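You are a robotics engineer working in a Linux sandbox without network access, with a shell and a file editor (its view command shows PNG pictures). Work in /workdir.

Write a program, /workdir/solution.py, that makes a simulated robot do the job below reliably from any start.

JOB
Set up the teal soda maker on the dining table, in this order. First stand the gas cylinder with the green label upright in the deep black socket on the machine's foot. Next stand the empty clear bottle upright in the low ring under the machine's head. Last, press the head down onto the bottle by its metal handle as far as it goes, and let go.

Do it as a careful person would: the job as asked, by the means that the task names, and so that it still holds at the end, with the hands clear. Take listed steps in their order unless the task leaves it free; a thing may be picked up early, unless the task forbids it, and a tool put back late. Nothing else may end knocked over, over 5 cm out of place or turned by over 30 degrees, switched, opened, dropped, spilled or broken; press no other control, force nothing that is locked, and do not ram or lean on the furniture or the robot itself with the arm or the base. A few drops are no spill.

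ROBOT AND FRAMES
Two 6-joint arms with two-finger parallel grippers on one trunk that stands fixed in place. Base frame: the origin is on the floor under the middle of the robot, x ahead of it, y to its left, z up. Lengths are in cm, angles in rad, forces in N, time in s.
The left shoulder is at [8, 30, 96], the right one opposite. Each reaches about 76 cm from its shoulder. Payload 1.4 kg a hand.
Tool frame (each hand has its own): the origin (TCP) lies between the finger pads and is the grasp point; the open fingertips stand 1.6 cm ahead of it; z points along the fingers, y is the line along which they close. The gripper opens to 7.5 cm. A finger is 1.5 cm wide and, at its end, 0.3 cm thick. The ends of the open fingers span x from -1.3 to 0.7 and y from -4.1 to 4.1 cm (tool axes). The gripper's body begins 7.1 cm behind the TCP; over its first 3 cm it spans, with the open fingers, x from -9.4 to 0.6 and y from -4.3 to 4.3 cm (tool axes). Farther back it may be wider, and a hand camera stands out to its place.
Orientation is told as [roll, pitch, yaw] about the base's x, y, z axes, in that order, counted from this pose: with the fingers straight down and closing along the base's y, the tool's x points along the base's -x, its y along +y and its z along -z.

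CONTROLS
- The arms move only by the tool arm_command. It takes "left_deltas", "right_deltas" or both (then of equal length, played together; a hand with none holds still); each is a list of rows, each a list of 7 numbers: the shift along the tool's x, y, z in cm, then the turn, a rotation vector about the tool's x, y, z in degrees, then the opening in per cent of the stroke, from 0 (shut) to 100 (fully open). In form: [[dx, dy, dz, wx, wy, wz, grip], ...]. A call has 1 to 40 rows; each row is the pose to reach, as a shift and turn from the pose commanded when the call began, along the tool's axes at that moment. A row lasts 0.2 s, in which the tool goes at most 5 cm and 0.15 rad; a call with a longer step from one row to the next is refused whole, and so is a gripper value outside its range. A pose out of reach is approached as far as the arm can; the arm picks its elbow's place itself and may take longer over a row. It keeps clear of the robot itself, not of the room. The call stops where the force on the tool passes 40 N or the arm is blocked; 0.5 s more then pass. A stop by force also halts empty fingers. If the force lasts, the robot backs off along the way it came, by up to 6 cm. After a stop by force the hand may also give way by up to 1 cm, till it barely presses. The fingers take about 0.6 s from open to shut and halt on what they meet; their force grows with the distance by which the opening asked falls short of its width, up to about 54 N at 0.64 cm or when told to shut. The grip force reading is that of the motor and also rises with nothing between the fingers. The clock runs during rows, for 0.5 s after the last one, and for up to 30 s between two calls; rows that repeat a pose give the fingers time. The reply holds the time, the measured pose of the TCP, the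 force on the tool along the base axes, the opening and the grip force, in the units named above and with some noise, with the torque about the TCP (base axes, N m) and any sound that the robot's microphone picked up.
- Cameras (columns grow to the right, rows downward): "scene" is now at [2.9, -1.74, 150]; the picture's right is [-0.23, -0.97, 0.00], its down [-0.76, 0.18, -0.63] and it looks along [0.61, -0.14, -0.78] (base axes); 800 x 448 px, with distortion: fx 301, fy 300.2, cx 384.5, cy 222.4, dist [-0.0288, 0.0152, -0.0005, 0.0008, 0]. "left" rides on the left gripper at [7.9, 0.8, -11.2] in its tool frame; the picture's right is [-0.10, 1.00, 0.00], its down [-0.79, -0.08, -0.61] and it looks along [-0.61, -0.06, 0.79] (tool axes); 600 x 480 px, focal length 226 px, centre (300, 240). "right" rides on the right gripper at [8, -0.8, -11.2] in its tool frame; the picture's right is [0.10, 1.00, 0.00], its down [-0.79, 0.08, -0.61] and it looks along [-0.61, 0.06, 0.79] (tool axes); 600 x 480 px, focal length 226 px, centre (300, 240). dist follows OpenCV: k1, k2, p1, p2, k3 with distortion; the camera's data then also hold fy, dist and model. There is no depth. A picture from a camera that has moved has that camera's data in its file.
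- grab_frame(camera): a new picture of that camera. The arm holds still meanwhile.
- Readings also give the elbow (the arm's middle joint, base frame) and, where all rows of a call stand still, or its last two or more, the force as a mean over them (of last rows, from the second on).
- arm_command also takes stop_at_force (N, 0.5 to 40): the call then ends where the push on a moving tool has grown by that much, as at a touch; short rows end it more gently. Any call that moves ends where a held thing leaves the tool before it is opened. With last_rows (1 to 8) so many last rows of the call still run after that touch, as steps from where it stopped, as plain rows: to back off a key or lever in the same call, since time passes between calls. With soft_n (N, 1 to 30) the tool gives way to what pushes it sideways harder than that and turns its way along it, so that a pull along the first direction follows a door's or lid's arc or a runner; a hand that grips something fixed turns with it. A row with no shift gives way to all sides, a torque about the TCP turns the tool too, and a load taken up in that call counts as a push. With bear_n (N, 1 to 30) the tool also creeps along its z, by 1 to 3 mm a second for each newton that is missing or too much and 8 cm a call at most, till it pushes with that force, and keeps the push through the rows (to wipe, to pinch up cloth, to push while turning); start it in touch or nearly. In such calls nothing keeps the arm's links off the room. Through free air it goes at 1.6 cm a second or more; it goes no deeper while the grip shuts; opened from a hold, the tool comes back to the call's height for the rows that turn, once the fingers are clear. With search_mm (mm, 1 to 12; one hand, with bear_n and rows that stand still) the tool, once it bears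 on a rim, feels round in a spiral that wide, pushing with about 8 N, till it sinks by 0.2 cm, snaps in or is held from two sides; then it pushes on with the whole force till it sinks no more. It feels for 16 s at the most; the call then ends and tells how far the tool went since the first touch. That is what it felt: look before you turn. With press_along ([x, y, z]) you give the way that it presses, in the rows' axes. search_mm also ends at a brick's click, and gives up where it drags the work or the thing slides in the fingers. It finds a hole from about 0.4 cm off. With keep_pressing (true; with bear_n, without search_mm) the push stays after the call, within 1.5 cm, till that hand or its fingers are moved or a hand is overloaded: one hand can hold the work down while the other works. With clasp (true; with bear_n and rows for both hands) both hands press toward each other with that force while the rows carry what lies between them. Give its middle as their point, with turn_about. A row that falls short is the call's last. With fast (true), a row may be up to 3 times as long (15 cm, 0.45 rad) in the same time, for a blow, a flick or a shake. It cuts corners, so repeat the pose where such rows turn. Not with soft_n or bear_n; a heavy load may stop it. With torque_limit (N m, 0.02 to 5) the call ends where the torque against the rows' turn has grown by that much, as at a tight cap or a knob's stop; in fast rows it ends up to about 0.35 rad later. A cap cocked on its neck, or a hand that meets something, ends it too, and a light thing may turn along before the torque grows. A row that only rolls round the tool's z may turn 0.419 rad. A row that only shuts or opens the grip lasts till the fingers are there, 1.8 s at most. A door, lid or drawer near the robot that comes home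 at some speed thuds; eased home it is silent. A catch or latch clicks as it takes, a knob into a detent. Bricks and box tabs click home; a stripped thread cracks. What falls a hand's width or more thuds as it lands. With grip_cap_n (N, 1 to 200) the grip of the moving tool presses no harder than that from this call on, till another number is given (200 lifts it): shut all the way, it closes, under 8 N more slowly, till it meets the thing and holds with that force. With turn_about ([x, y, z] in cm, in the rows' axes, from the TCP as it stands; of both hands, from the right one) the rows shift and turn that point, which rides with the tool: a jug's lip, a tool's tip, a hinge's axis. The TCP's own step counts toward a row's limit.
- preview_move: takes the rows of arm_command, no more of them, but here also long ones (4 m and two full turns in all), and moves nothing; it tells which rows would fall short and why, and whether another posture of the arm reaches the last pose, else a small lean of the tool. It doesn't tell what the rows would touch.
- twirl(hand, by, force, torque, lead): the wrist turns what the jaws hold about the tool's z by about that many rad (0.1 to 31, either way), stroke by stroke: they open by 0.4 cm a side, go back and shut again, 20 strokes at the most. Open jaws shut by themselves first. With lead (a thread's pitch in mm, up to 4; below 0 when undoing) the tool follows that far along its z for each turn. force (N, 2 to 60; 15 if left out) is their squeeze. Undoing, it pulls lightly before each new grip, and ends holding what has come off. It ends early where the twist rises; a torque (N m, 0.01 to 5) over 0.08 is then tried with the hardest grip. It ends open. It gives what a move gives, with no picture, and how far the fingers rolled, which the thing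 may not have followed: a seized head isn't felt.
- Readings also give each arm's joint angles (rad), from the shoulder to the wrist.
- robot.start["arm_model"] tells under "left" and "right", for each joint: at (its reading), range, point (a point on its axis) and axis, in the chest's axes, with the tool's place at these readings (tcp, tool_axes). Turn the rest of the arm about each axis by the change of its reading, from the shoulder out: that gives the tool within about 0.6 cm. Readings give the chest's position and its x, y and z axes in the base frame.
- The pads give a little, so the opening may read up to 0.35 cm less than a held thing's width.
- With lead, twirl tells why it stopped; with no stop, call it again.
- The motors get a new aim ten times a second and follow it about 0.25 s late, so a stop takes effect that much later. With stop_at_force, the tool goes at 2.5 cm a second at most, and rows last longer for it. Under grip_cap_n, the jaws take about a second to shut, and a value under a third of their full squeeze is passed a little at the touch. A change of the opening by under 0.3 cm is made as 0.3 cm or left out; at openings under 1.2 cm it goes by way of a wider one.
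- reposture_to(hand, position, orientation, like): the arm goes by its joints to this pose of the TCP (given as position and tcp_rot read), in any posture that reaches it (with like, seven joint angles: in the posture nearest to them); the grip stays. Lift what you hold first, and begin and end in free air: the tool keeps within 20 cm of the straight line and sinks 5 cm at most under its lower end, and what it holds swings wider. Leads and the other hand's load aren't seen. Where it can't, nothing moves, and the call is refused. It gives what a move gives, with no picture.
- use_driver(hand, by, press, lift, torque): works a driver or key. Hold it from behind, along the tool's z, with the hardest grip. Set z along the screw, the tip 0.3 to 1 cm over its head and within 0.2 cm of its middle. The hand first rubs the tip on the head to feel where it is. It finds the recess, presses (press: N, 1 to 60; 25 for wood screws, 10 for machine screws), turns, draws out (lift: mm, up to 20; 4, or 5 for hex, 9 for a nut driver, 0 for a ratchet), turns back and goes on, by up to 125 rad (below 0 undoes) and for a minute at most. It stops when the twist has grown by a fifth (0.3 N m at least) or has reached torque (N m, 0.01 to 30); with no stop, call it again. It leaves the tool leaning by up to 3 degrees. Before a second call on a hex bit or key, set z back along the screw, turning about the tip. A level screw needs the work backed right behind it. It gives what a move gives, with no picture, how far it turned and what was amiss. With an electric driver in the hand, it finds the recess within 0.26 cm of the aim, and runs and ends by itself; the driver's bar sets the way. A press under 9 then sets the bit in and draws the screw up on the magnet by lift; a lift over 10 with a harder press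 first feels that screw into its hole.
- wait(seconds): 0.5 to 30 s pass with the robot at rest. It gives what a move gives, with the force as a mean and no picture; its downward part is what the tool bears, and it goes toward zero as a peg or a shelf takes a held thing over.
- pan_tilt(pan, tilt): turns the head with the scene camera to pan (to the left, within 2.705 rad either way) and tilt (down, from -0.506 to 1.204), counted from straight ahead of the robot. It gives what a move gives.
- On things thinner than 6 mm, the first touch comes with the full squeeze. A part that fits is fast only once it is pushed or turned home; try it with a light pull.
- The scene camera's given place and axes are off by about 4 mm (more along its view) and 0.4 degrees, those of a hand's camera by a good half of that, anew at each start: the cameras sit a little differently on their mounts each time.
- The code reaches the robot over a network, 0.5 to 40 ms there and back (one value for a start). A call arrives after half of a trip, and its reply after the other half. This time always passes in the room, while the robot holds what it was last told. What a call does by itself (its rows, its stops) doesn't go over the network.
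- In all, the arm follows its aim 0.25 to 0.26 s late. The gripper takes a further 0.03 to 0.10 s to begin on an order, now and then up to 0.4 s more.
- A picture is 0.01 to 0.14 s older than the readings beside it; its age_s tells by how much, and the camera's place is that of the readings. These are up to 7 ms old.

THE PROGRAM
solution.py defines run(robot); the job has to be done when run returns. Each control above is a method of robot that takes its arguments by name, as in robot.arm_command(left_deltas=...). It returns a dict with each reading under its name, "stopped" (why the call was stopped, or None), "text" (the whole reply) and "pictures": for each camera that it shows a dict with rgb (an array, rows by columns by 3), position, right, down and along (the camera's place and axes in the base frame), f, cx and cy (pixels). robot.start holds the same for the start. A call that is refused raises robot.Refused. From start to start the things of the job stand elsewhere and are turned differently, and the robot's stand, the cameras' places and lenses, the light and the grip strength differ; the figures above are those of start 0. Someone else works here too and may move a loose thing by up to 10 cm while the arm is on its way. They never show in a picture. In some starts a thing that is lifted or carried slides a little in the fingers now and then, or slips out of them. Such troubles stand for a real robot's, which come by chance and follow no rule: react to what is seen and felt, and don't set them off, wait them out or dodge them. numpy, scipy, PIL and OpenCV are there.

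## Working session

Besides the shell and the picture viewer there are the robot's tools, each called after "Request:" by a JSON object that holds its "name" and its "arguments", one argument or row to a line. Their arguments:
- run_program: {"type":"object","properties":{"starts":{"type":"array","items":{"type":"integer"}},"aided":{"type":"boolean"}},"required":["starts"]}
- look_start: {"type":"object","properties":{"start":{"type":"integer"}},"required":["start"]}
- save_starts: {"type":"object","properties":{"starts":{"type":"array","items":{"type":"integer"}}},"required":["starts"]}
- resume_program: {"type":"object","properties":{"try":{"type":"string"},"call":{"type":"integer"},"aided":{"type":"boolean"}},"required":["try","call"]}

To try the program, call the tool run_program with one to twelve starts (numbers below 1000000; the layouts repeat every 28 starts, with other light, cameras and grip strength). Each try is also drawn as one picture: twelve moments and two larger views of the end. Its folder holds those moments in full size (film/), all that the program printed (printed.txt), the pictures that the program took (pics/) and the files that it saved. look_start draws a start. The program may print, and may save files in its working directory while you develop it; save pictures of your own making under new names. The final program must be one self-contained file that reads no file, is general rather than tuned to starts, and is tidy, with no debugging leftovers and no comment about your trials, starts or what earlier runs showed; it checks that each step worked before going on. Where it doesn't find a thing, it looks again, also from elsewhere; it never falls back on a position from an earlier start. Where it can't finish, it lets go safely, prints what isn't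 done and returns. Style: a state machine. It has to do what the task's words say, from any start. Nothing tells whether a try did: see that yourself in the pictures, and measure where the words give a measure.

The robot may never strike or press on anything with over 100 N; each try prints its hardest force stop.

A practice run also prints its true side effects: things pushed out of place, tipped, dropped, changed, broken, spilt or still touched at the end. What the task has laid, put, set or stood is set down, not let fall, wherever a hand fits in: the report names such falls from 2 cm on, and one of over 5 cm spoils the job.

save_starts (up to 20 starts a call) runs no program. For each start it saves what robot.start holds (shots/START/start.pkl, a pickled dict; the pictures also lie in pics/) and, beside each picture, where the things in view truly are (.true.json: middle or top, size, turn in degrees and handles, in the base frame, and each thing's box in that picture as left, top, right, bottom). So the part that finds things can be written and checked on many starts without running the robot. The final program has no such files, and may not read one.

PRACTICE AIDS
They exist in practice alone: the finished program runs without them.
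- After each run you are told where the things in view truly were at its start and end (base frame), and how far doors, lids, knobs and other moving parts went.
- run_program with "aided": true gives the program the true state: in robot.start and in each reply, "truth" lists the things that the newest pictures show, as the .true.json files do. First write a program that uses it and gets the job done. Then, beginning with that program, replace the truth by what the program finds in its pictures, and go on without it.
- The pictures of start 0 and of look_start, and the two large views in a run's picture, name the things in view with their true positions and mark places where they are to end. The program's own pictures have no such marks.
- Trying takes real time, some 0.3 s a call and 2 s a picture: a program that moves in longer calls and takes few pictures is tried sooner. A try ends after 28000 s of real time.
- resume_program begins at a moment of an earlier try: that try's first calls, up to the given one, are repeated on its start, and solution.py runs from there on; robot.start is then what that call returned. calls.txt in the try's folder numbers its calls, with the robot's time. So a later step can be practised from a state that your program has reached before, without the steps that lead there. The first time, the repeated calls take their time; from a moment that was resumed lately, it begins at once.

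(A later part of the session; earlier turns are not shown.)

```bash
cd /workdir/dev && cat p7*.py
```

```text
# --------------------------------------------------------------------- the job

ON_RIM = np.array([0.6, 0.6, 0.6, 3 * DEG, 3 * DEG, 0])
MOST_PUSH = 34.0
MOST_SETBACKS = 14
MOST_STEPS = 200


def rest_pose(side):
    """A pose out of the other arm's way, from which the hand's camera sees the work."""
    out = 1 if side == "left" else -1
    return np.r_[HUB[side] + [29, 6 * out, 9], -40 * DEG * out, 0, 50 * DEG]


class Job:
    """The state machine. Each state is a method that returns the next state."""

    def __init__(self, robot):
        self.robot, self.world = robot, World()
        self.world.take_readings(robot.start)
        self.machine = self.world.machine
        self.arms = {side: Arm(robot, self.world, side) for side in SIDES}
        self.arm = self.arms["left"]
        self.errand = self.spots = self.taken_from = None
        self.heading = self.lean = 0.0
        self.setbacks = self.setbacks_in_hand = 0
        self.pressed_home = self.head_down = False

    def run(self):
        state = self.begin
        for step in itertools.count():
            if step > MOST_STEPS or self.setbacks > MOST_SETBACKS:
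                state = self.give_up
            try:
                state = state()
            except (Setback, self.robot.Refused, np.linalg.LinAlgError) as trouble:
                print(f"{state.__name__}: {trouble}")
                self.setbacks += 1
                state = None if state == self.give_up else self.recover
            if state is None:
                break
        for vessel in VESSELS:
            if not self.world.seated(vessel):
                print(f"Not done: the {vessel.name} is not in its place.")
        print("Done." if self.head_down else "Not done: the head is not down.")

    # ---- states

    def begin(self):
        """Finds the things in the first pictures and learns how the arms lie to them."""
        world, pictures = self.world, self.robot.start["pictures"]
        self.find_all(world.view("scene", pictures["scene"]))
        for side in SIDES:
            if side in pictures:
                view = world.view(side, pictures[side])
                for thing in list(world.parent):
                    world.follow(view, thing)
        return self.survey

    def survey(self):
        """Finds all things, looking from several places if need be."""
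        for view in self.viewpoints():
            if self.find_all(view):
                return self.choose
        missing = [t.name for t in (self.machine, *VESSELS) if not self.world.knows(t)]
        self.setbacks += 2
        raise Setback("not found: " + ", ".join(missing))

    def choose(self):
        """Picks the first step of the job that is still to do."""
        if self.world.held_by(self.arm.side):
            return self.lift
        for vessel in VESSELS:
            if not self.world.seated(vessel):
                self.errand = Planner(self.world, self.spots).next_errand(vessel)
                self.arm = self.arms[self.errand.side]
                return self.approach
        return self.reach_handle

    def approach(self):
        """Brings the open hand before the vessel, and looks whether it still stands there."""
        arm = self.arm
        self.rest(self.arms[other_side(arm.side)])
        arm.stay(1, opening=self.errand.vessel.loose)
        self.go(arm, self.lookout(arm, self.grip_pose()))
        if not self.still_there(SHOVE * [1, 1, 0, 0, 0, 0]):
            self.world.loosen((arm.side, "zero"), 0.4 * ARM_ERRORS["zero"])
            return self.survey
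        self.go(arm, backed(self.grip_pose(), 8))
        return self.grasp

    def grasp(self):
        """Puts the fingers round the vessel, shuts them and checks what they hold."""
        arm, vessel, world = self.arm, self.errand.vessel, self.world
        for distance, within in ((4.5, 0.3), (0, 0.2), (0, 0.2)):
            if not self.still_there(NUDGE):
                return self.recover
            arm.settle(backed(self.grip_pose(arm.pose[3]), distance), within)
        if norm((world.tool(arm.side)[:3, 3] - world.stand_of(vessel))[:2]) > 1.45:
            raise Setback(f"the {arm.side} hand does not reach round the {vessel.name}")
        arm.squeeze = vessel.squeeze
        arm.stay(4, opening=vessel.grasp_width)
        arm.stay(3, opening=0.0)
        if abs(world.opening[arm.side] - vessel.grasp_width) > 0.6:
            raise Setback(f"the fingers did not close on the {vessel.name}")
        self.setbacks_in_hand = 0
        if world.parent[vessel] == "table":
            self.taken_from = world.stand_of(vessel)
        world.attach(vessel, arm.side)
        arm.stay(8, bearing=0.9 * vessel.weight)
        return self.lift

    def lift(self):
        """Raises the vessel to the height at which it travels, and looks how it is held."""
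        arm = self.arm
        goal, = self.carrying_room().carried(self.upright_pose()[None])
        arm.step(shifted(goal, (arm.pose[2] - goal[2]) / 2 * UP), 0.7,
                 bearing=self.errand.vessel.weight)
        arm.settle(goal, 0.4)
        self.check_hold()
        return self.carry

    def carry(self):
        """Carries the vessel over its target, in stages with a look after each."""
        arm, vessel = self.arm, self.errand.vessel
        for _ in range(12):
            self.check_scene()
            self.choose_drop()
            goal, room = self.holding_pose(self.target, self.heading), self.carrying_room()
            corners = room.route(self.upright_pose(), goal, self.world.rng, arm.bearing)
            if corners is None:
                raise Setback(f"no way was found to carry the {vessel.name}")
            poses = np.r_[corners[:1], along(corners, 0.8)]
            to_go, poses = norm(poses[:, :2] - goal[:2]), room.carried(poses)
            last_stage = to_go[0] < 19
            end = len(poses) if last_stage else min(40, np.argmax(to_go < 17.5) + 1)
            size = 3 if last_stage and self.errand.spot is None else 10
            arm.settle(poses[0], 0.5)
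            for piece in np.array_split(poses[1:end], (end - 2) // size + 1):
                arm.play(piece[::-1][::size // 10 + 1][::-1])
            self.check_hold()
            if last_stage:
                return self.set_down
        raise Setback(f"the {vessel.name} did not get to its place")

    def set_down(self):
        """Lowers the vessel until it stands, and checks that it is all the way down."""
        arm, vessel, world = self.arm, self.errand.vessel, self.world
        into_holder = self.errand.spot is None
        for attempt in range(6):
            aside = 0.4 * (attempt > 1) * compass(2.4 * attempt)
            for _ in range(2 * into_holder):
                arm.settle(self.way_down(aside)[0], 0.15, world.in_hand(vessel)[:3, 3])
                self.check_scene()
                self.check_hold(other_side(arm.side))
            way, base = self.way_down(aside), world.in_hand(vessel)[:3, 3]
            arm.settle(way[0], 0.15 if into_holder else 0.5, base)
            trim = arm.trim
            for pose in along(way, 0.8)[:-1]:
                arm.step(pose)
                if arm.miss(pose, base) > 1.2:
                    break
            else:
                arm.step(way[-1], learn=False)
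            arm.stay(8, bearing=-1.0)
            self.check_hold()
            arm.trim = trim
            if not into_holder or world.off_seat(vessel)[2, 3] < 1.2:
                return self.let_go
            arm.stay(8, bearing=vessel.weight)
            arm.play(along([arm.pose, way[0]], 0.5))
            self.check_hold()
        raise Setback(f"the {vessel.name} does not go into its place")

    def let_go(self):
        """Opens the hand and draws it back."""
        arm, vessel, world = self.arm, self.errand.vessel, self.world
        arm.step(to_pose(world.tool(arm.side)), bearing=0.0, learn=False)
        world.put(vessel, frame(self.target), NUDGE)
        arm.opening = world.opening[arm.side] - 0.6
        arm.stay(5, opening=vessel.opening_at(self.lean))
        left = arm.pose
        for distance in (0, 2.5, 5, 8):
            arm.step(backed(left, distance))
        if self.errand.spot is None:
            return self.check_seat
        self.rest(arm)
        return self.survey

    def check_seat(self):
        """Looks from near by how the vessel stands in its holder."""
        arm, vessel = self.arm, self.errand.vessel
        self.go(arm, self.lookout(arm, backed(arm.pose, -8)))
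        if not any([self.look(camera, {vessel: NUDGE}, ON_RIM)[vessel].good
                    for camera in (arm.side, "scene")]):
            self.world.forget(vessel)
        return self.survey

    def reach_handle(self):
        """Brings shut fingers just over the handle."""
        _, side, pose = min((self.press_pose(side) for side in SIDES), key=lambda way: way[0])
        if pose is None:
            raise Setback("no hand reaches the handle")
        arm = self.arm = self.arms[side]
        self.rest(self.arms[other_side(side)])
        arm.squeeze = 200
        arm.stay(1, opening=0.0)
        before = self.handle_top
        self.go(arm, shifted(pose, 2.5 * UP))
        self.check_scene()
        self.look(side)
        if norm(self.handle_top - before) > 1.0:
            return self.choose
        arm.settle(shifted(pose, self.handle_top - before + 1.2 * UP), 0.25)
        return self.press

    def press(self):
        """Pushes the handle down with a growing force until it stays where it is."""
        arm, stroke = self.arm, self.machine.STROKE
        above, top = arm.pose, self.handle_top[2] + FINGER_UNDERSIDE
        force = moving_force = deepest = 0.0
        stopped = False
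        for _ in range(60):
            depth = top - self.world.tool(arm.side)[2, 3]
            self.machine.slide = float(np.clip(depth, 0, stroke))
            self.pressed_home = depth > stroke - 0.7
            if deepest + 0.4 < depth and deepest < stroke:
                deepest, moving_force = depth, force
            else:
                force += 2.0
            if stopped or force > MOST_PUSH or (self.pressed_home and force > moving_force + 8):
                break
            goal = np.r_[above[:2], top - min(depth + 1.5, stroke + 1), above[3:]]
            try:
                arm.step(goal, 0.25, bearing=-force, learn=False)
            except Setback:
                stopped = True
        arm.stay(8, bearing=0.0)
        arm.travel([arm.pose, np.r_[above[:2], top - depth + 3, above[3:]]], 1.0)
        return self.check_head

    def check_head(self):
        """Looks whether the head stayed down and both vessels still stand in their places."""
        arm, world = self.arm, self.world
        self.go(arm, self.lookout(arm, shifted(backed(arm.pose, 8), -12 * UP)))
        self.look(arm.side, dict.fromkeys(VESSELS, 0.5 * NUDGE))
        world.find_slide(self.grab("scene"))
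        if not self.pressed_home or self.machine.slide < self.machine.STROKE - 2:
            self.setbacks += 3
            raise Setback("the head is not all the way down")
        self.head_down = True
        return None

    def recover(self):
        """Gets back to a known state. A grip that keeps giving trouble is given up."""
        arm, world = self.arm, self.world
        if world.held_by(arm.side):
            self.setbacks_in_hand += 1
            if self.setbacks_in_hand > 1 or self.setbacks > MOST_SETBACKS - 2:
                self.errand = self.errand._replace(spot=self.taken_from)
            self.check_hold()
            return self.survey
        fingers_shut = self.errand and not all(map(world.seated, VESSELS))
        arm.stay(4, bearing=0.0, opening=self.errand.vessel.loose if fingers_shut else None)
        self.find_all(self.grab("scene"))
        if world.knows(self.machine):
            self.rest(arm)
        return self.survey

    def give_up(self):
        """Sets down what a hand still holds and takes the hands away."""
        arm, world = self.arm, self.world
        vessel = world.held_by(arm.side)
        if vessel:
            base = world.frame_of(vessel)[:3, 3]
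            arm.step(shifted(arm.pose, -CARRY_HEIGHT * UP), 0.3, learn=False)
            arm.stay(20, bearing=-1.0)
            self.errand = self.errand._replace(spot=base)
            self.let_go()
        if world.knows(self.machine):
            self.rest(arm)
        return None

    # ---- looking

    def grab(self, camera):
        self.world.take_readings(self.robot.wait(seconds=0.5))
        return self.world.view(camera, self.robot.grab_frame(camera=camera)["pictures"][camera])

    def look(self, camera, doubts=None, mishap=None):
        """Takes a picture and fits the machine and the given vessels to it."""
        view = self.grab(camera)
        self.world.follow(view, self.machine, 0.1 * NUDGE)
        return {vessel: self.world.follow(view, vessel, doubt, mishap)
                for vessel, doubt in (doubts or {}).items()}

    def find_all(self, view):
        """Confirms the things in one picture and searches it for the missing ones."""
        world, overview = self.world, view.camera == "scene"
        for thing in (self.machine, *VESSELS):
            if world.parent.get(thing) in SIDES:
                world.follow(view, thing, 0.1 * SLIDE, SLIDE)
            elif world.seated(thing):
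                continue
            elif world.knows(thing):
                fit = world.follow(view, thing, 0.3 * NUDGE, SHOVE if overview else None)
                if overview and not fit.good and fit.count >= 80:
                    world.forget(thing)
            if not world.knows(thing) and not world.search(view, thing) and thing is self.machine:
                return False
        if self.spots is None:
            self.spots = bare_spots(world, view)
        return all(world.knows(vessel) for vessel in VESSELS)

    def check_scene(self):
        if not self.find_all(self.grab("scene")):
            raise Setback("something is no longer where it was")

    def viewpoints(self):
        """Pictures from more and more places."""
        world = self.world
        for turn, tilt in ((0, 0.9), (0.5, 1.0), (-0.5, 1.0), (0, 0.7)):
            x, y = world.frame_of(self.machine)[:2, 3] if world.knows(self.machine) else (1, 0)
            self.robot.pan_tilt(pan=math.atan2(y, x) + turn, tilt=tilt)
            yield self.grab("scene")
        for arm in self.arms.values():
            if world.knows(self.machine) and not world.held_by(arm.side):
                yield self.grab(arm.side)
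                self.rest(arm)
                yield self.grab(arm.side)

    def still_there(self, doubt):
        """Looks with the hand's camera whether the errand's vessel stands where it did."""
        world, vessel = self.world, self.errand.vessel
        before = world.stand_of(vessel)
        if not self.look(self.arm.side, {vessel: doubt})[vessel].good:
            world.forget(vessel)
            return False
        return norm(world.stand_of(vessel) - before) < 2.5

    def check_hold(self, camera=None):
        """Looks how the vessel sits in the fingers."""
        self.look(camera or self.arm.side, {self.errand.vessel: 0.1 * SLIDE}, SLIDE)

    # ---- poses and ways

    @property
    def target(self):
        """Where the errand's vessel is to stand."""
        if self.errand.spot is None:
            return apply(self.world.frame_of(self.machine), self.errand.vessel.holder.floor)
        return self.world.ground_under(self.errand.spot)

    @property
    def handle_top(self):
        """Where the handle's top is while the head is up."""
        return apply(self.world.frame_of(self.machine), self.machine.HANDLE_TOP)

    def grip_pose(self, heading=None):
        """The pose in which the errand's hand takes its vessel."""
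        world, (side, vessel, dip, short, _) = self.world, self.errand
        room = Room(world, side, world.standing(but=vessel), vessel.loose, other_arm=False)
        (risk,), (pose,) = room.best_grips(vessel, world.stand_of(vessel)[None], dip, 0.0, short)
        if not np.isfinite(risk):
            raise Setback(f"the {side} hand cannot take the {vessel.name} this way")
        return pose if heading is None else np.r_[pose[:3], heading, pose[4:]]

    def holding_pose(self, base, heading):
        """The pose that holds the vessel upright with its base at a point."""
        hand = inverse(self.world.in_hand(self.errand.vessel))
        return to_pose(frame(base, rot((heading - to_pose(hand)[3]) * UP)) @ hand)

    def upright_pose(self):
        """The pose that holds the vessel upright where its base is now meant to be."""
        held = from_pose(self.arm.pose) @ self.world.in_hand(self.errand.vessel)
        return self.holding_pose(held[:3, 3], self.arm.pose[3])

    def carrying_room(self):
        world, (side, vessel, *_) = self.world, self.errand
        return Room(world, side, world.standing(), world.opening[side],
                    (vessel, world.in_hand(vessel)))

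    def choose_drop(self):
        """Chooses the heading and the lean with which the held vessel is set down."""
        world, (side, vessel, *_, spot), target = self.world, self.errand, self.target
        swings = np.arange(-100, 101, 2.5) * DEG
        ahead = math.atan2(*(target - HUB[side])[1::-1])
        poses = np.array([self.holding_pose(target, ahead + swing) for swing in swings])
        ways = []
        for lean in vessel.holder.leans if spot is None else [0.0]:
            room = Room(world, side, world.standing(), vessel.opening_at(lean))
            risk = room.grip_risk(room.leaned(poses, target, lean), vessel.weight) + swings ** 2
            ways.append((risk.min() + LEAN_COST * lean, ahead + swings[risk.argmin()], lean))
        risk, self.heading, self.lean = min(ways)
        if not np.isfinite(risk):
            raise Setback(f"the {vessel.name} cannot be set down from this grip")

    def way_down(self, aside):
        """Corner poses that lower the vessel onto its target, base first, and then right it."""
        vessel, room = self.errand.vessel, self.carrying_room()
        height, lean = ((vessel.holder.entry, vessel.holder.leans[-1])
                        if self.errand.spot is None else (CARRY_HEIGHT, 0.0))
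        leans = np.array([lean, lean, self.lean])
        heights = np.array([height, vessel.radius * lean + 0.3, vessel.radius * self.lean])
        bases = self.target + aside + heights[:, None] * UP
        poses = np.array([self.holding_pose(base, self.heading) for base in bases])
        return room.leaned(poses, bases, leans)

    def lookout(self, arm, grip):
        """A pose from which the hand's camera sees what the grip pose would hold."""
        ways = np.array(list(itertools.product((19, 16, 13, 10), (0, 6, 12),
                                               np.arange(-60, 61, 15) * DEG,
                                               np.array([25, 35, 50]) * DEG)))
        back, rise, turn, dip = ways.T
        poses = backed(np.c_[grip[:3] + rise[:, None] * UP, grip[3] + turn, 0 * dip, dip],
                       back[:, None])
        risk = (Room(self.world, arm.side, self.world.standing()).risk(poses) - back / 8
                + rise / 20 + turn ** 2 + 3 * (dip - 35 * DEG - rise / 40) ** 2)
        if not np.isfinite(risk.min()):
            raise Setback(f"the {arm.side} hand has no room to look from")
        return poses[risk.argmin()]

    def press_pose(self, side):
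        """The risk, the side and the best pose of shut fingers that lie on the handle."""
        world = self.world
        machine = world.frame_of(self.machine)
        ways = np.array(list(itertools.product((-2, 0, 2), np.arange(-170, -5, 5) * DEG,
                                               np.array([-15, -8, 0, 10]) * DEG)))
        place, turn, dip = ways.T
        points = self.machine.HANDLE_TOP + place[:, None] * [1, 0, 0] + FINGER_UNDERSIDE * UP
        poses = np.c_[apply(machine, points + 0.8 * compass(turn)),
                      turn + math.atan2(machine[1, 0], machine[0, 0]), 0 * dip, dip]
        risk, slide = 3 * np.cos(turn) ** 2 + 20 * dip ** 2 + 0.05 * place ** 2, self.machine.slide
        for self.machine.slide in (self.machine.STROKE, self.machine.STROKE / 2, slide):
            room = Room(world, side, world.standing(), 0.0, other_arm=False, handle=False)
            risk += room.risk(shifted(poses, (2.5 - 1.2 * self.machine.slide) * UP)) / 3
        best = shifted(poses[risk.argmin()], -slide * UP)
        return risk.min(), side, best if np.isfinite(risk.min()) else None

    def go(self, arm, goal):
        world = self.world
        room = Room(world, arm.side, world.standing(), world.opening[arm.side])
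        corners = room.route(arm.pose, goal, world.rng)
        if corners is None:
            raise Setback(f"no way was found for the {arm.side} hand")
        arm.travel(corners)

    def rest(self, arm):
        if pose_gap(arm.pose, rest_pose(arm.side)) > 5:
            self.go(arm, rest_pose(arm.side))


def run(robot):
    Job(robot).run()
```

```bash
cd /workdir/dev && cat p4*.py p6*.py
```

```text
# ------------------------------------------------------- what is known of the scene

TABLE_HEIGHT = 76.0
ARM_ERRORS = {
    "zero": np.array([1, 1, 1, 3, 3, 3]) * DEG,
    "gain": np.full(6, 0.4 * DEG),
    "flex": np.array([0.01, 0.07, 0.07, 0.07, 0.07, 0.07]),
    "play": np.array([0.1, 0.1, 0.15, 0.3, 0.35, 0.35]) * DEG,
    "base": np.array([1, 1, 0.6, 0.3 * DEG, 0.3 * DEG, 0.1 * DEG]),
    "tool": np.array([0.25, 0.25, 0.25, 0.3 * DEG, 0.3 * DEG, 0.1 * DEG]),
    "lens": np.array([0.13, 0.13, 0.2, 0.17 * DEG, 0.17 * DEG, 0.17 * DEG]),
}
USUAL_FLEX = 0.05
OWN_WEIGHT = np.array([0, 16, 10, 2, 2, 0])
SCENE_LENS = np.array([0.25, 0.25, 0.4, 0.27 * DEG, 0.27 * DEG, 0.27 * DEG])
PICTURE_NOISE = np.array([0.04, 0.04, 0.04, 0.1 * DEG, 0.1 * DEG, 0.15 * DEG])
GOOD_SUPPORT = {"machine": 0.33, "gas cylinder": 0.36, "bottle": 0.3}
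GOOD_SUPPORT_IN_MACHINE = {"gas cylinder": 0.22, "bottle": 0.26}
NUDGE = np.array([0.25, 0.25, 0.05, 0.1 * DEG, 0.1 * DEG, 0])
SHOVE = np.array([1, 1, 0, 0, 0, 3 * DEG])
ROLL_AWAY = np.array([0, 1, 1, 5 * DEG, 0, 0])
SLIDE = np.array([0.1, 0.02, 0.6, 0.3 * DEG, 2.0 * DEG, 0])


class World:
    """A Kalman filter over the things' poses and the errors of the arms and cameras.

    A thing's frame is its parent's (the table, the machine or a hand), then its `mount`, then
    the filter's twist, and then a step down its axis by `pivot`.
    """

    def __init__(self):
        self.machine = Machine()
        self.rng = np.random.default_rng(0)
        sigmas = {(side, name): s for side in SIDES for name, s in ARM_ERRORS.items()}
        sigmas.update({("scene", "lens"): SCENE_LENS, "table": np.array([0.5])})
        sigmas.update({thing: np.zeros(6) for thing in (self.machine, *VESSELS)})
        ends = np.cumsum([len(s) for s in sigmas.values()])
        self.part = {k: slice(end - len(s), end) for (k, s), end in zip(sigmas.items(), ends)}
        self.x = np.zeros(ends[-1])
        self.P = np.diag(np.concatenate(list(sigmas.values())) ** 2)
        self.parent, self.mount, self.pivot = {}, {}, {}
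        self.joints, self.opening, self.read = {}, {}, {}
        self.load = dict.fromkeys(SIDES, 0.0)
        self.give = {side: np.zeros(6) for side in SIDES}

    def take_readings(self, reply):
        for side in SIDES:
            T = self.read[side] = read_tool(reply, side)
            q = joints_for(side, T[:3, 3], T[:3, :3])[0]
            if side in self.joints:
                keep = math.exp(-norm(q - self.joints[side]) / 0.8)
                self.loosen((side, "play"), ARM_ERRORS["play"] * math.sqrt(1 - keep ** 2), keep)
            self.joints[side], self.opening[side] = q, reply[side + "_grip_width"]
            self.give[side] = sag(jacobian_at(side, q)) * (OWN_WEIGHT + self.load[side])

    def loosen(self, key, sigmas, keep=1.0):
        """Keeps a share of what is known of one part of the state and adds doubt to it."""
        i = self.part[key]
        self.x[i] *= keep
        self.P[i, :] *= keep
        self.P[:, i] *= keep
        self.P[i, i] += np.diag(np.square(sigmas))

    @property
    def table(self):
        return TABLE_HEIGHT + self.x[self.part["table"]][0]

    def tool(self, side, x=None, q=None):
        """The true tool frame at the joint readings q (the present ones if left out)."""
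        x = self.x if x is None else x
        q = self.joints[side] if q is None else q
        zero, gain, flex, play, base, tool, _ = (x[self.part[side, k]] for k in ARM_ERRORS)
        bent = (q + zero + play + gain * (q - [0, 0.4, 1.5, 0, 0, 0])
                + (USUAL_FLEX + flex) * self.give[side])
        return (frame(HUB[side]) @ from_twist(base) @ frame(-HUB[side])
                @ forward(side, bent) @ from_twist(tool))

    def readings_for(self, side, goal):
        """The joint readings at which the tool is truly at the goal frame."""
        aim = goal
        for _ in range(4):
            q = joints_for(side, aim[:3, 3], aim[:3, :3])[0]
            aim = goal @ inverse(self.tool(side, q=q)) @ forward(side, q)
        return joints_for(side, aim[:3, 3], aim[:3, :3])[0]

    def camera(self, view, x=None):
        x = self.x if x is None else x
        T = view.read @ from_twist(x[self.part[view.camera, "lens"]])
        if view.camera in SIDES:
            T = self.tool(view.camera, x) @ inverse(self.read[view.camera]) @ T
        return T

    def parent_frame(self, parent, x):
        if parent in SIDES:
            return self.tool(parent, x)
        if parent is self.machine:
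            return self.frame_of(parent, x)
        return frame((TABLE_HEIGHT + x[self.part["table"]][0]) * UP)

    def frame_of(self, thing, x=None):
        x = self.x if x is None else x
        return (self.parent_frame(self.parent[thing], x) @ self.mount[thing]
                @ from_twist(x[self.part[thing]]) @ frame(-self.pivot[thing] * UP))

    def knows(self, thing):
        return thing in self.parent

    def forget(self, thing):
        self.parent = {k: parent for k, parent in self.parent.items() if thing not in (k, parent)}

    def standing(self, but=None):
        """The frames of the vessels that no hand holds."""
        return {v: self.frame_of(v) for v in VESSELS
                if self.knows(v) and self.parent[v] not in SIDES and v is not but}

    def stand_of(self, vessel):
        """Where the vessel's base would be if it hung upright from its grasp point."""
        grasp = vessel.grasp_height * UP
        return apply(self.frame_of(vessel), grasp) - grasp

    def in_hand(self, vessel):
        return inverse(self.tool(self.parent[vessel])) @ self.frame_of(vessel)

    def ground_under(self, point):
        """The place on the table or on the machine's foot that lies under a point."""
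        local = apply(inverse(self.frame_of(self.machine)), point)
        local[2] = RING.floor[2] * (plan_distance(local, *self.machine.FOOT) < 0)
        return apply(self.frame_of(self.machine), local)

    def off_seat(self, vessel):
        """The vessel's frame as seen from the floor of its holder."""
        seat = self.frame_of(self.machine) @ frame(vessel.holder.floor)
        return inverse(seat) @ self.frame_of(vessel)

    def seated(self, thing):
        """Whether a vessel stands free and upright on the floor of its holder."""
        if self.parent.get(thing) is not self.machine:
            return False
        T = self.off_seat(thing)
        return bool(norm(T[:2, 3]) < thing.holder.inner - thing.radius + 0.4
                    and abs(T[2, 3]) < 0.3 + 0.3 * thing.holder.depth
                    and norm(T[:2, 2]) < 2.5 * DEG)

    def doubt_of(self, side):
        """How uncertain the hand's place is, as seen from the machine."""
        rows = self.sensitivity(lambda x: inverse(self.frame_of(self.machine, x))
                                @ self.tool(side, x))[:3]
        return math.sqrt(np.linalg.eigvalsh(rows @ self.P @ rows.T)[-1])

    def held_by(self, side):
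        return next((v for v in VESSELS if self.parent.get(v) == side), None)

    def sensitivity(self, frame_at):
        """How a frame, given as a function of the state, twists with the state."""
        step = 1e-5
        back = inverse(frame_at(self.x))
        D = np.array([back @ frame_at(self.x + step * e) for e in np.eye(len(self.x))])
        return np.c_[D[:, :3, 3], D[:, 2, 1], D[:, 0, 2], D[:, 1, 0]].T / step

    def put(self, thing, T, sigmas):
        """Starts afresh with a thing that rests at the frame T."""
        on_foot = thing in VESSELS and self.ground_under(T[:3, 3])[2] > self.table + 1
        self.parent[thing], self.pivot[thing] = self.machine if on_foot else "table", 0.0
        self.mount[thing] = inverse(self.parent_frame(self.parent[thing], self.x)) @ T
        self.loosen(thing, sigmas, keep=0.0)

    def attach(self, vessel, side):
        """From now on the vessel rides with a hand. Its y axis is turned to the jaws' line."""
        def in_hand(x):
            return inverse(self.tool(side, x)) @ self.frame_of(vessel, x)

        hand = inverse(in_hand(self.x))
        grip = frame(hand[2, 3] * UP, rot(math.atan2(-hand[0, 1], hand[1, 1]) * UP))
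        change = np.eye(len(self.x))
        change[self.part[vessel]] = self.sensitivity(lambda x: in_hand(x) @ grip)
        self.mount[vessel] = in_hand(self.x) @ grip
        self.parent[vessel], self.pivot[vessel] = side, hand[2, 3]
        self.x[self.part[vessel]] = 0
        self.P = change @ self.P @ change.T
        rows = np.eye(len(self.x))[self.part[vessel]][[1, 3]]
        self.loosen(vessel, [0.15, 0.5, 0.05, 1.5 * DEG, 0.5 * DEG, 0])
        off_centre = np.array([-self.mount[vessel][1, 3], self.mount[vessel][1, 2]])
        self.correct(rows, off_centre, [0.05, 0.3 * DEG])

    def correct(self, rows, surprise, sigmas):
        """The Kalman update for a measurement of `rows` times the state."""
        gain = self.P @ rows.T @ np.linalg.inv(rows @ self.P @ rows.T + np.diag(np.square(sigmas)))
        self.x += gain @ surprise
        self.P -= gain @ rows @ self.P
        self.P = (self.P + self.P.T) / 2

    def balls(self, side):
        T = self.tool(side)
        return arm_balls(side, joints_for(side, T[:3, 3], T[:3, :3])[0], T[:3, 3], T[:3, :3],
                         self.opening[side])

    def view(self, camera, picture):
        view = View(camera, picture)
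        if camera in SIDES:
            to_camera = inverse(self.camera(view)) @ self.tool(camera)
            view.usable = view.without([apply(to_camera, hull)
                                        for hull in hand_hulls(self.opening[camera])], 8)
        return view

    def hidden(self, view, points, but=None):
        """Which points of the base frame an arm or a thing hides from the camera."""
        eye = self.camera(view)[:3, 3]
        hidden = np.zeros(len(points), bool)
        for thing in self.parent:
            if thing is not but:
                back = inverse(self.frame_of(thing))
                hidden |= thing.hides(apply(back, eye), apply(back, points))
        for side in SIDES:
            if side != view.camera:
                centres, radii = self.balls(side)
                along = unit(points - eye) @ (centres - eye).T
                near = norm(centres - eye) ** 2 - along ** 2 < (radii + 0.7) ** 2
                hidden |= (near & (along > 0) & (along < norm(points - eye)[:, None] + 1)).any(1)
        return hidden

    def fit(self, view, thing, doubt=np.zeros(6)):
        """Fits a thing's outline near its expected pose. Changes nothing."""
        def in_camera(x):
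            return inverse(self.camera(view, x)) @ self.frame_of(thing, x)

        rows, camera = self.sensitivity(in_camera), self.camera(view)
        own = rows[:, self.part[thing]] * doubt
        spread = rows @ self.P @ rows.T + own @ own.T + np.diag(PICTURE_NOISE ** 2)
        fit = Fit(view, thing, in_camera(self.x), spread,
                  lambda points: self.hidden(view, apply(camera, points), thing), self.rng)
        fit.rows, fit.doubt, fit.before = rows, doubt, spread
        needed = GOOD_SUPPORT_IN_MACHINE if self.parent[thing] is self.machine else GOOD_SUPPORT
        fit.good = fit.count >= 25 and fit.support >= needed[thing.name]
        return fit

    def accept(self, fit):
        """The Kalman update for a fit."""
        self.loosen(fit.shape, fit.doubt)
        root = np.linalg.cholesky(fit.before)
        white = np.linalg.inv(root)
        shares, axes = np.linalg.eigh(white @ fit.spread[:6, :6] @ white.T)
        gain = self.P @ fit.rows.T @ white.T
        self.x += gain @ white @ fit.twist[:6]
        self.P -= (gain @ axes * (1 - np.clip(shares, 0, 1))) @ (gain @ axes).T

    def follow(self, view, thing, doubt=np.zeros(6), mishap=None):
        """Fits a thing and takes the fit in. The wider doubt of a `mishap` is used only where
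        it explains the picture clearly better."""
        fit = self.fit(view, thing, doubt)
        if mishap is not None:
            wider = self.fit(view, thing, mishap)
            if wider.good and (wider.support - fit.support) * wider.count > 4 + 0.02 * fit.count:
                fit = wider
        if fit.good:
            self.accept(fit)
        return fit

    def guesses(self, view, thing):
        """Frames at which a thing may be in a picture, each with its doubt."""
        camera = self.camera(view)
        if thing is self.machine:
            return [(T, 1.3 * SHOVE) for T in machine_guesses(view, camera, thing, self.table)]
        machine = self.frame_of(self.machine)
        mask = view.without([apply(inverse(camera) @ machine, list(itertools.product(*zip(a, b))))
                             for a, b, _ in self.machine.teal_boxes()], 1)
        return ([(T, 1.3 * SHOVE) for T in vessel_guesses(view, camera, thing, self.table, False, mask)]
                + [(machine @ frame(thing.holder.floor), NUDGE)])

    def search(self, view, thing):
        """Looks for a thing all over the picture. Returns whether it was found."""
        self.forget(thing)
        found = []
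        for T, sigmas in self.guesses(view, thing):
            self.put(thing, T, sigmas)
            fit = self.fit(view, thing)
            if fit.good and fit.count >= 45 and not self.overlaps(thing):
                found.append(((fit.support - 0.25) * fit.count, T, sigmas, fit))
        self.forget(thing)
        if found:
            _, T, sigmas, fit = max(found, key=lambda entry: entry[0])
            self.put(thing, T, sigmas)
            self.accept(fit)
        return bool(found)

    def find_slide(self, view):
        """Sets the head as far down as fits the picture best."""
        def match(slide):
            self.machine.slide = slide
            fit = self.fit(view, self.machine)
            return (fit.support - 0.3) * fit.count

        self.machine.slide = max(np.linspace(0, self.machine.STROKE, 9), key=match)

    def overlaps(self, thing):
        if thing is self.machine:
            return False
        axis = apply(self.frame_of(thing), thing.balls()[0])
        return any(other.distance(apply(inverse(self.frame_of(other)), axis)).min() < 0.5
                   for other in self.parent if other is not thing)


# -------------------------------------------------------------------- motion

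JOINT_FRICTION = np.array([0.12, 0.35, 0.3, 0.25, 0.2, 0.15]) * DEG


class Arm:
    """Moves one soft arm to true poses.

    The command lies beyond the wanted joint angles by what the joints give under the weight
    that the hand bears, by their friction in the way that they last moved, and by a trim that
    is learnt from the readings.
    """

    def __init__(self, robot, world, side):
        self.robot, self.world, self.side = robot, world, side
        self.opening, self.squeeze = FULL_OPENING, 200
        self.anchor()

    def anchor(self):
        """Takes the arm's present place as the wanted and the commanded one."""
        self.wanted, self.command = self.world.joints[self.side], self.world.read[self.side]
        self.trim = self.sent_trim = self.way = np.zeros(6)
        self.bearing = self.world.load[self.side] = 0.0

    @property
    def pose(self):
        """The true pose that the hand is told to hold."""
        return to_pose(self.world.tool(self.side, q=self.wanted))

    def aim(self):
        q = (self.wanted - self.bearing * sag(jacobian_at(self.side, self.wanted))
             + self.sent_trim + self.way * JOINT_FRICTION)
        q[2] = max(q[2], STRAIGHT_ELBOW + DEG)
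        return forward(self.side, np.clip(q, JOINT_LOW, JOINT_HIGH))

    def lag(self):
        """How far the joints lag, less that part of it which hardly shows at the tool."""
        motions = jacobian_at(self.side, self.wanted) * [1, 1, 1, 15, 15, 15]
        weights = motions @ motions.T
        lag = self.wanted - self.world.joints[self.side]
        return np.clip(np.linalg.solve(weights + 9 * np.eye(6), weights @ lag), -3 * DEG, 3 * DEG)

    def play(self, poses, bearing=None, opening=None, learn=True):
        """Goes through poses, one per row, and eases over to a new bearing and opening.
        Unless the hand touches something, what it then lags is learnt for the next move."""
        def eased(old, new):
            return np.linspace(old, old if new is None else new, len(poses) + 1)[1:]

        rows, last = [], self.command
        reached = self.wanted - learn * self.lag()
        for pose, self.bearing, self.opening, self.sent_trim in zip(
                poses, eased(self.bearing, bearing), eased(self.opening, opening),
                eased(self.sent_trim, self.trim)):
            self.wanted = self.world.readings_for(self.side, from_pose(pose))
            moves = np.abs(self.wanted - reached) > 0.2 * DEG
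            self.way = np.clip(self.way + moves * np.sign(self.wanted - reached), -1, 1)
            reached = np.where(moves & (self.way != 0), self.wanted, reached)
            twist = to_twist(inverse(last) @ self.aim())
            parts = int(max(norm(twist[:3]) / 4.5, norm(twist[3:]) / 0.13)) + 1
            rows += [(last @ from_twist(twist * (k + 1) / parts), self.opening)
                     for k in range(parts)]
            last = rows[-1][0]
        self.world.load[self.side] = self.bearing
        for first in range(0, len(rows), 40):
            self.send(rows[first:first + 40])
        if learn:
            self.trim = np.clip(self.trim + 0.7 * self.lag(), -6 * DEG, 6 * DEG)

    def send(self, rows):
        back, deltas = inverse(self.command), []
        for T, width in rows:
            twist = to_twist(back @ T)
            deltas.append(np.r_[twist[:3], twist[3:] / DEG,
                                np.clip(100 * width / FULL_OPENING, 0, 100)].tolist())
        reply = self.robot.arm_command(**{self.side + "_deltas": deltas}, grip_cap_n=self.squeeze)
        self.command = rows[-1][0]
        world = self.world
        world.take_readings(reply)
        vessel = world.held_by(self.side)
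        if reply["stopped"]:
            self.anchor()
        if vessel and world.opening[self.side] < vessel.grasp_width - 1.0:
            world.put(vessel, frame(world.ground_under(world.stand_of(vessel))), 1.5 * SHOVE)
            raise Setback(f"the {vessel.name} left the {self.side} hand")
        if reply["stopped"]:
            if vessel:
                self.bear_again(vessel.weight, reply[self.side + "_joint angles"])
            raise Setback(f"the {self.side} arm was {reply['stopped']}")

    def bear_again(self, weight, posture):
        """Sets a known command after a stop, from which a loaded arm has sagged away."""
        self.bearing = self.world.load[self.side] = weight
        aim = self.aim()
        angles = Rotation.from_matrix(aim[:3, :3] @ FINGERS_DOWN).as_euler("xyz")
        self.world.take_readings(self.robot.reposture_to(
            hand=self.side, position=aim[:3, 3].tolist(), orientation=angles.tolist(),
            like=list(posture)))
        self.command = aim

    def travel(self, corners, speed=3.0):
        """Goes along corner poses without a halt, at `speed` cm per row."""
        poses = along(corners, 0.2)
        shares = np.linspace(0, 1, int(len(poses) * 0.26 / speed) + 3)[1:]
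        shares -= 0.1 * np.sin(2 * math.pi * shares)
        self.play(poses[np.round(shares * (len(poses) - 1)).astype(int)])

    def step(self, goal, speed=1.0, **changes):
        """Goes straight to a pose near by."""
        rows = max(int(pose_gap(self.pose, goal) / speed) + 1, 4)
        self.play(np.linspace(self.pose, goal, rows + 1)[1:], **changes)

    def miss(self, goal, point=(0, 0, 0)):
        """How far a point that rides with the hand is from where the goal pose puts it."""
        return norm(apply(self.world.tool(self.side), point) - apply(from_pose(goal), point))

    def settle(self, goal, within, point=(0, 0, 0)):
        """Steps to a pose until a point of the hand is there. Fails if it stays far off."""
        trim = self.trim
        for _ in range(6):
            self.step(goal)
            if self.miss(goal, point) < within:
                return
        if self.miss(goal, point) > within + 1.0:
            self.trim = trim
            self.stay(4)
            raise Setback(f"the {self.side} hand does not get to its place")

    def stay(self, rows, **changes):
        self.play([self.pose] * rows, learn=False, **changes)
```

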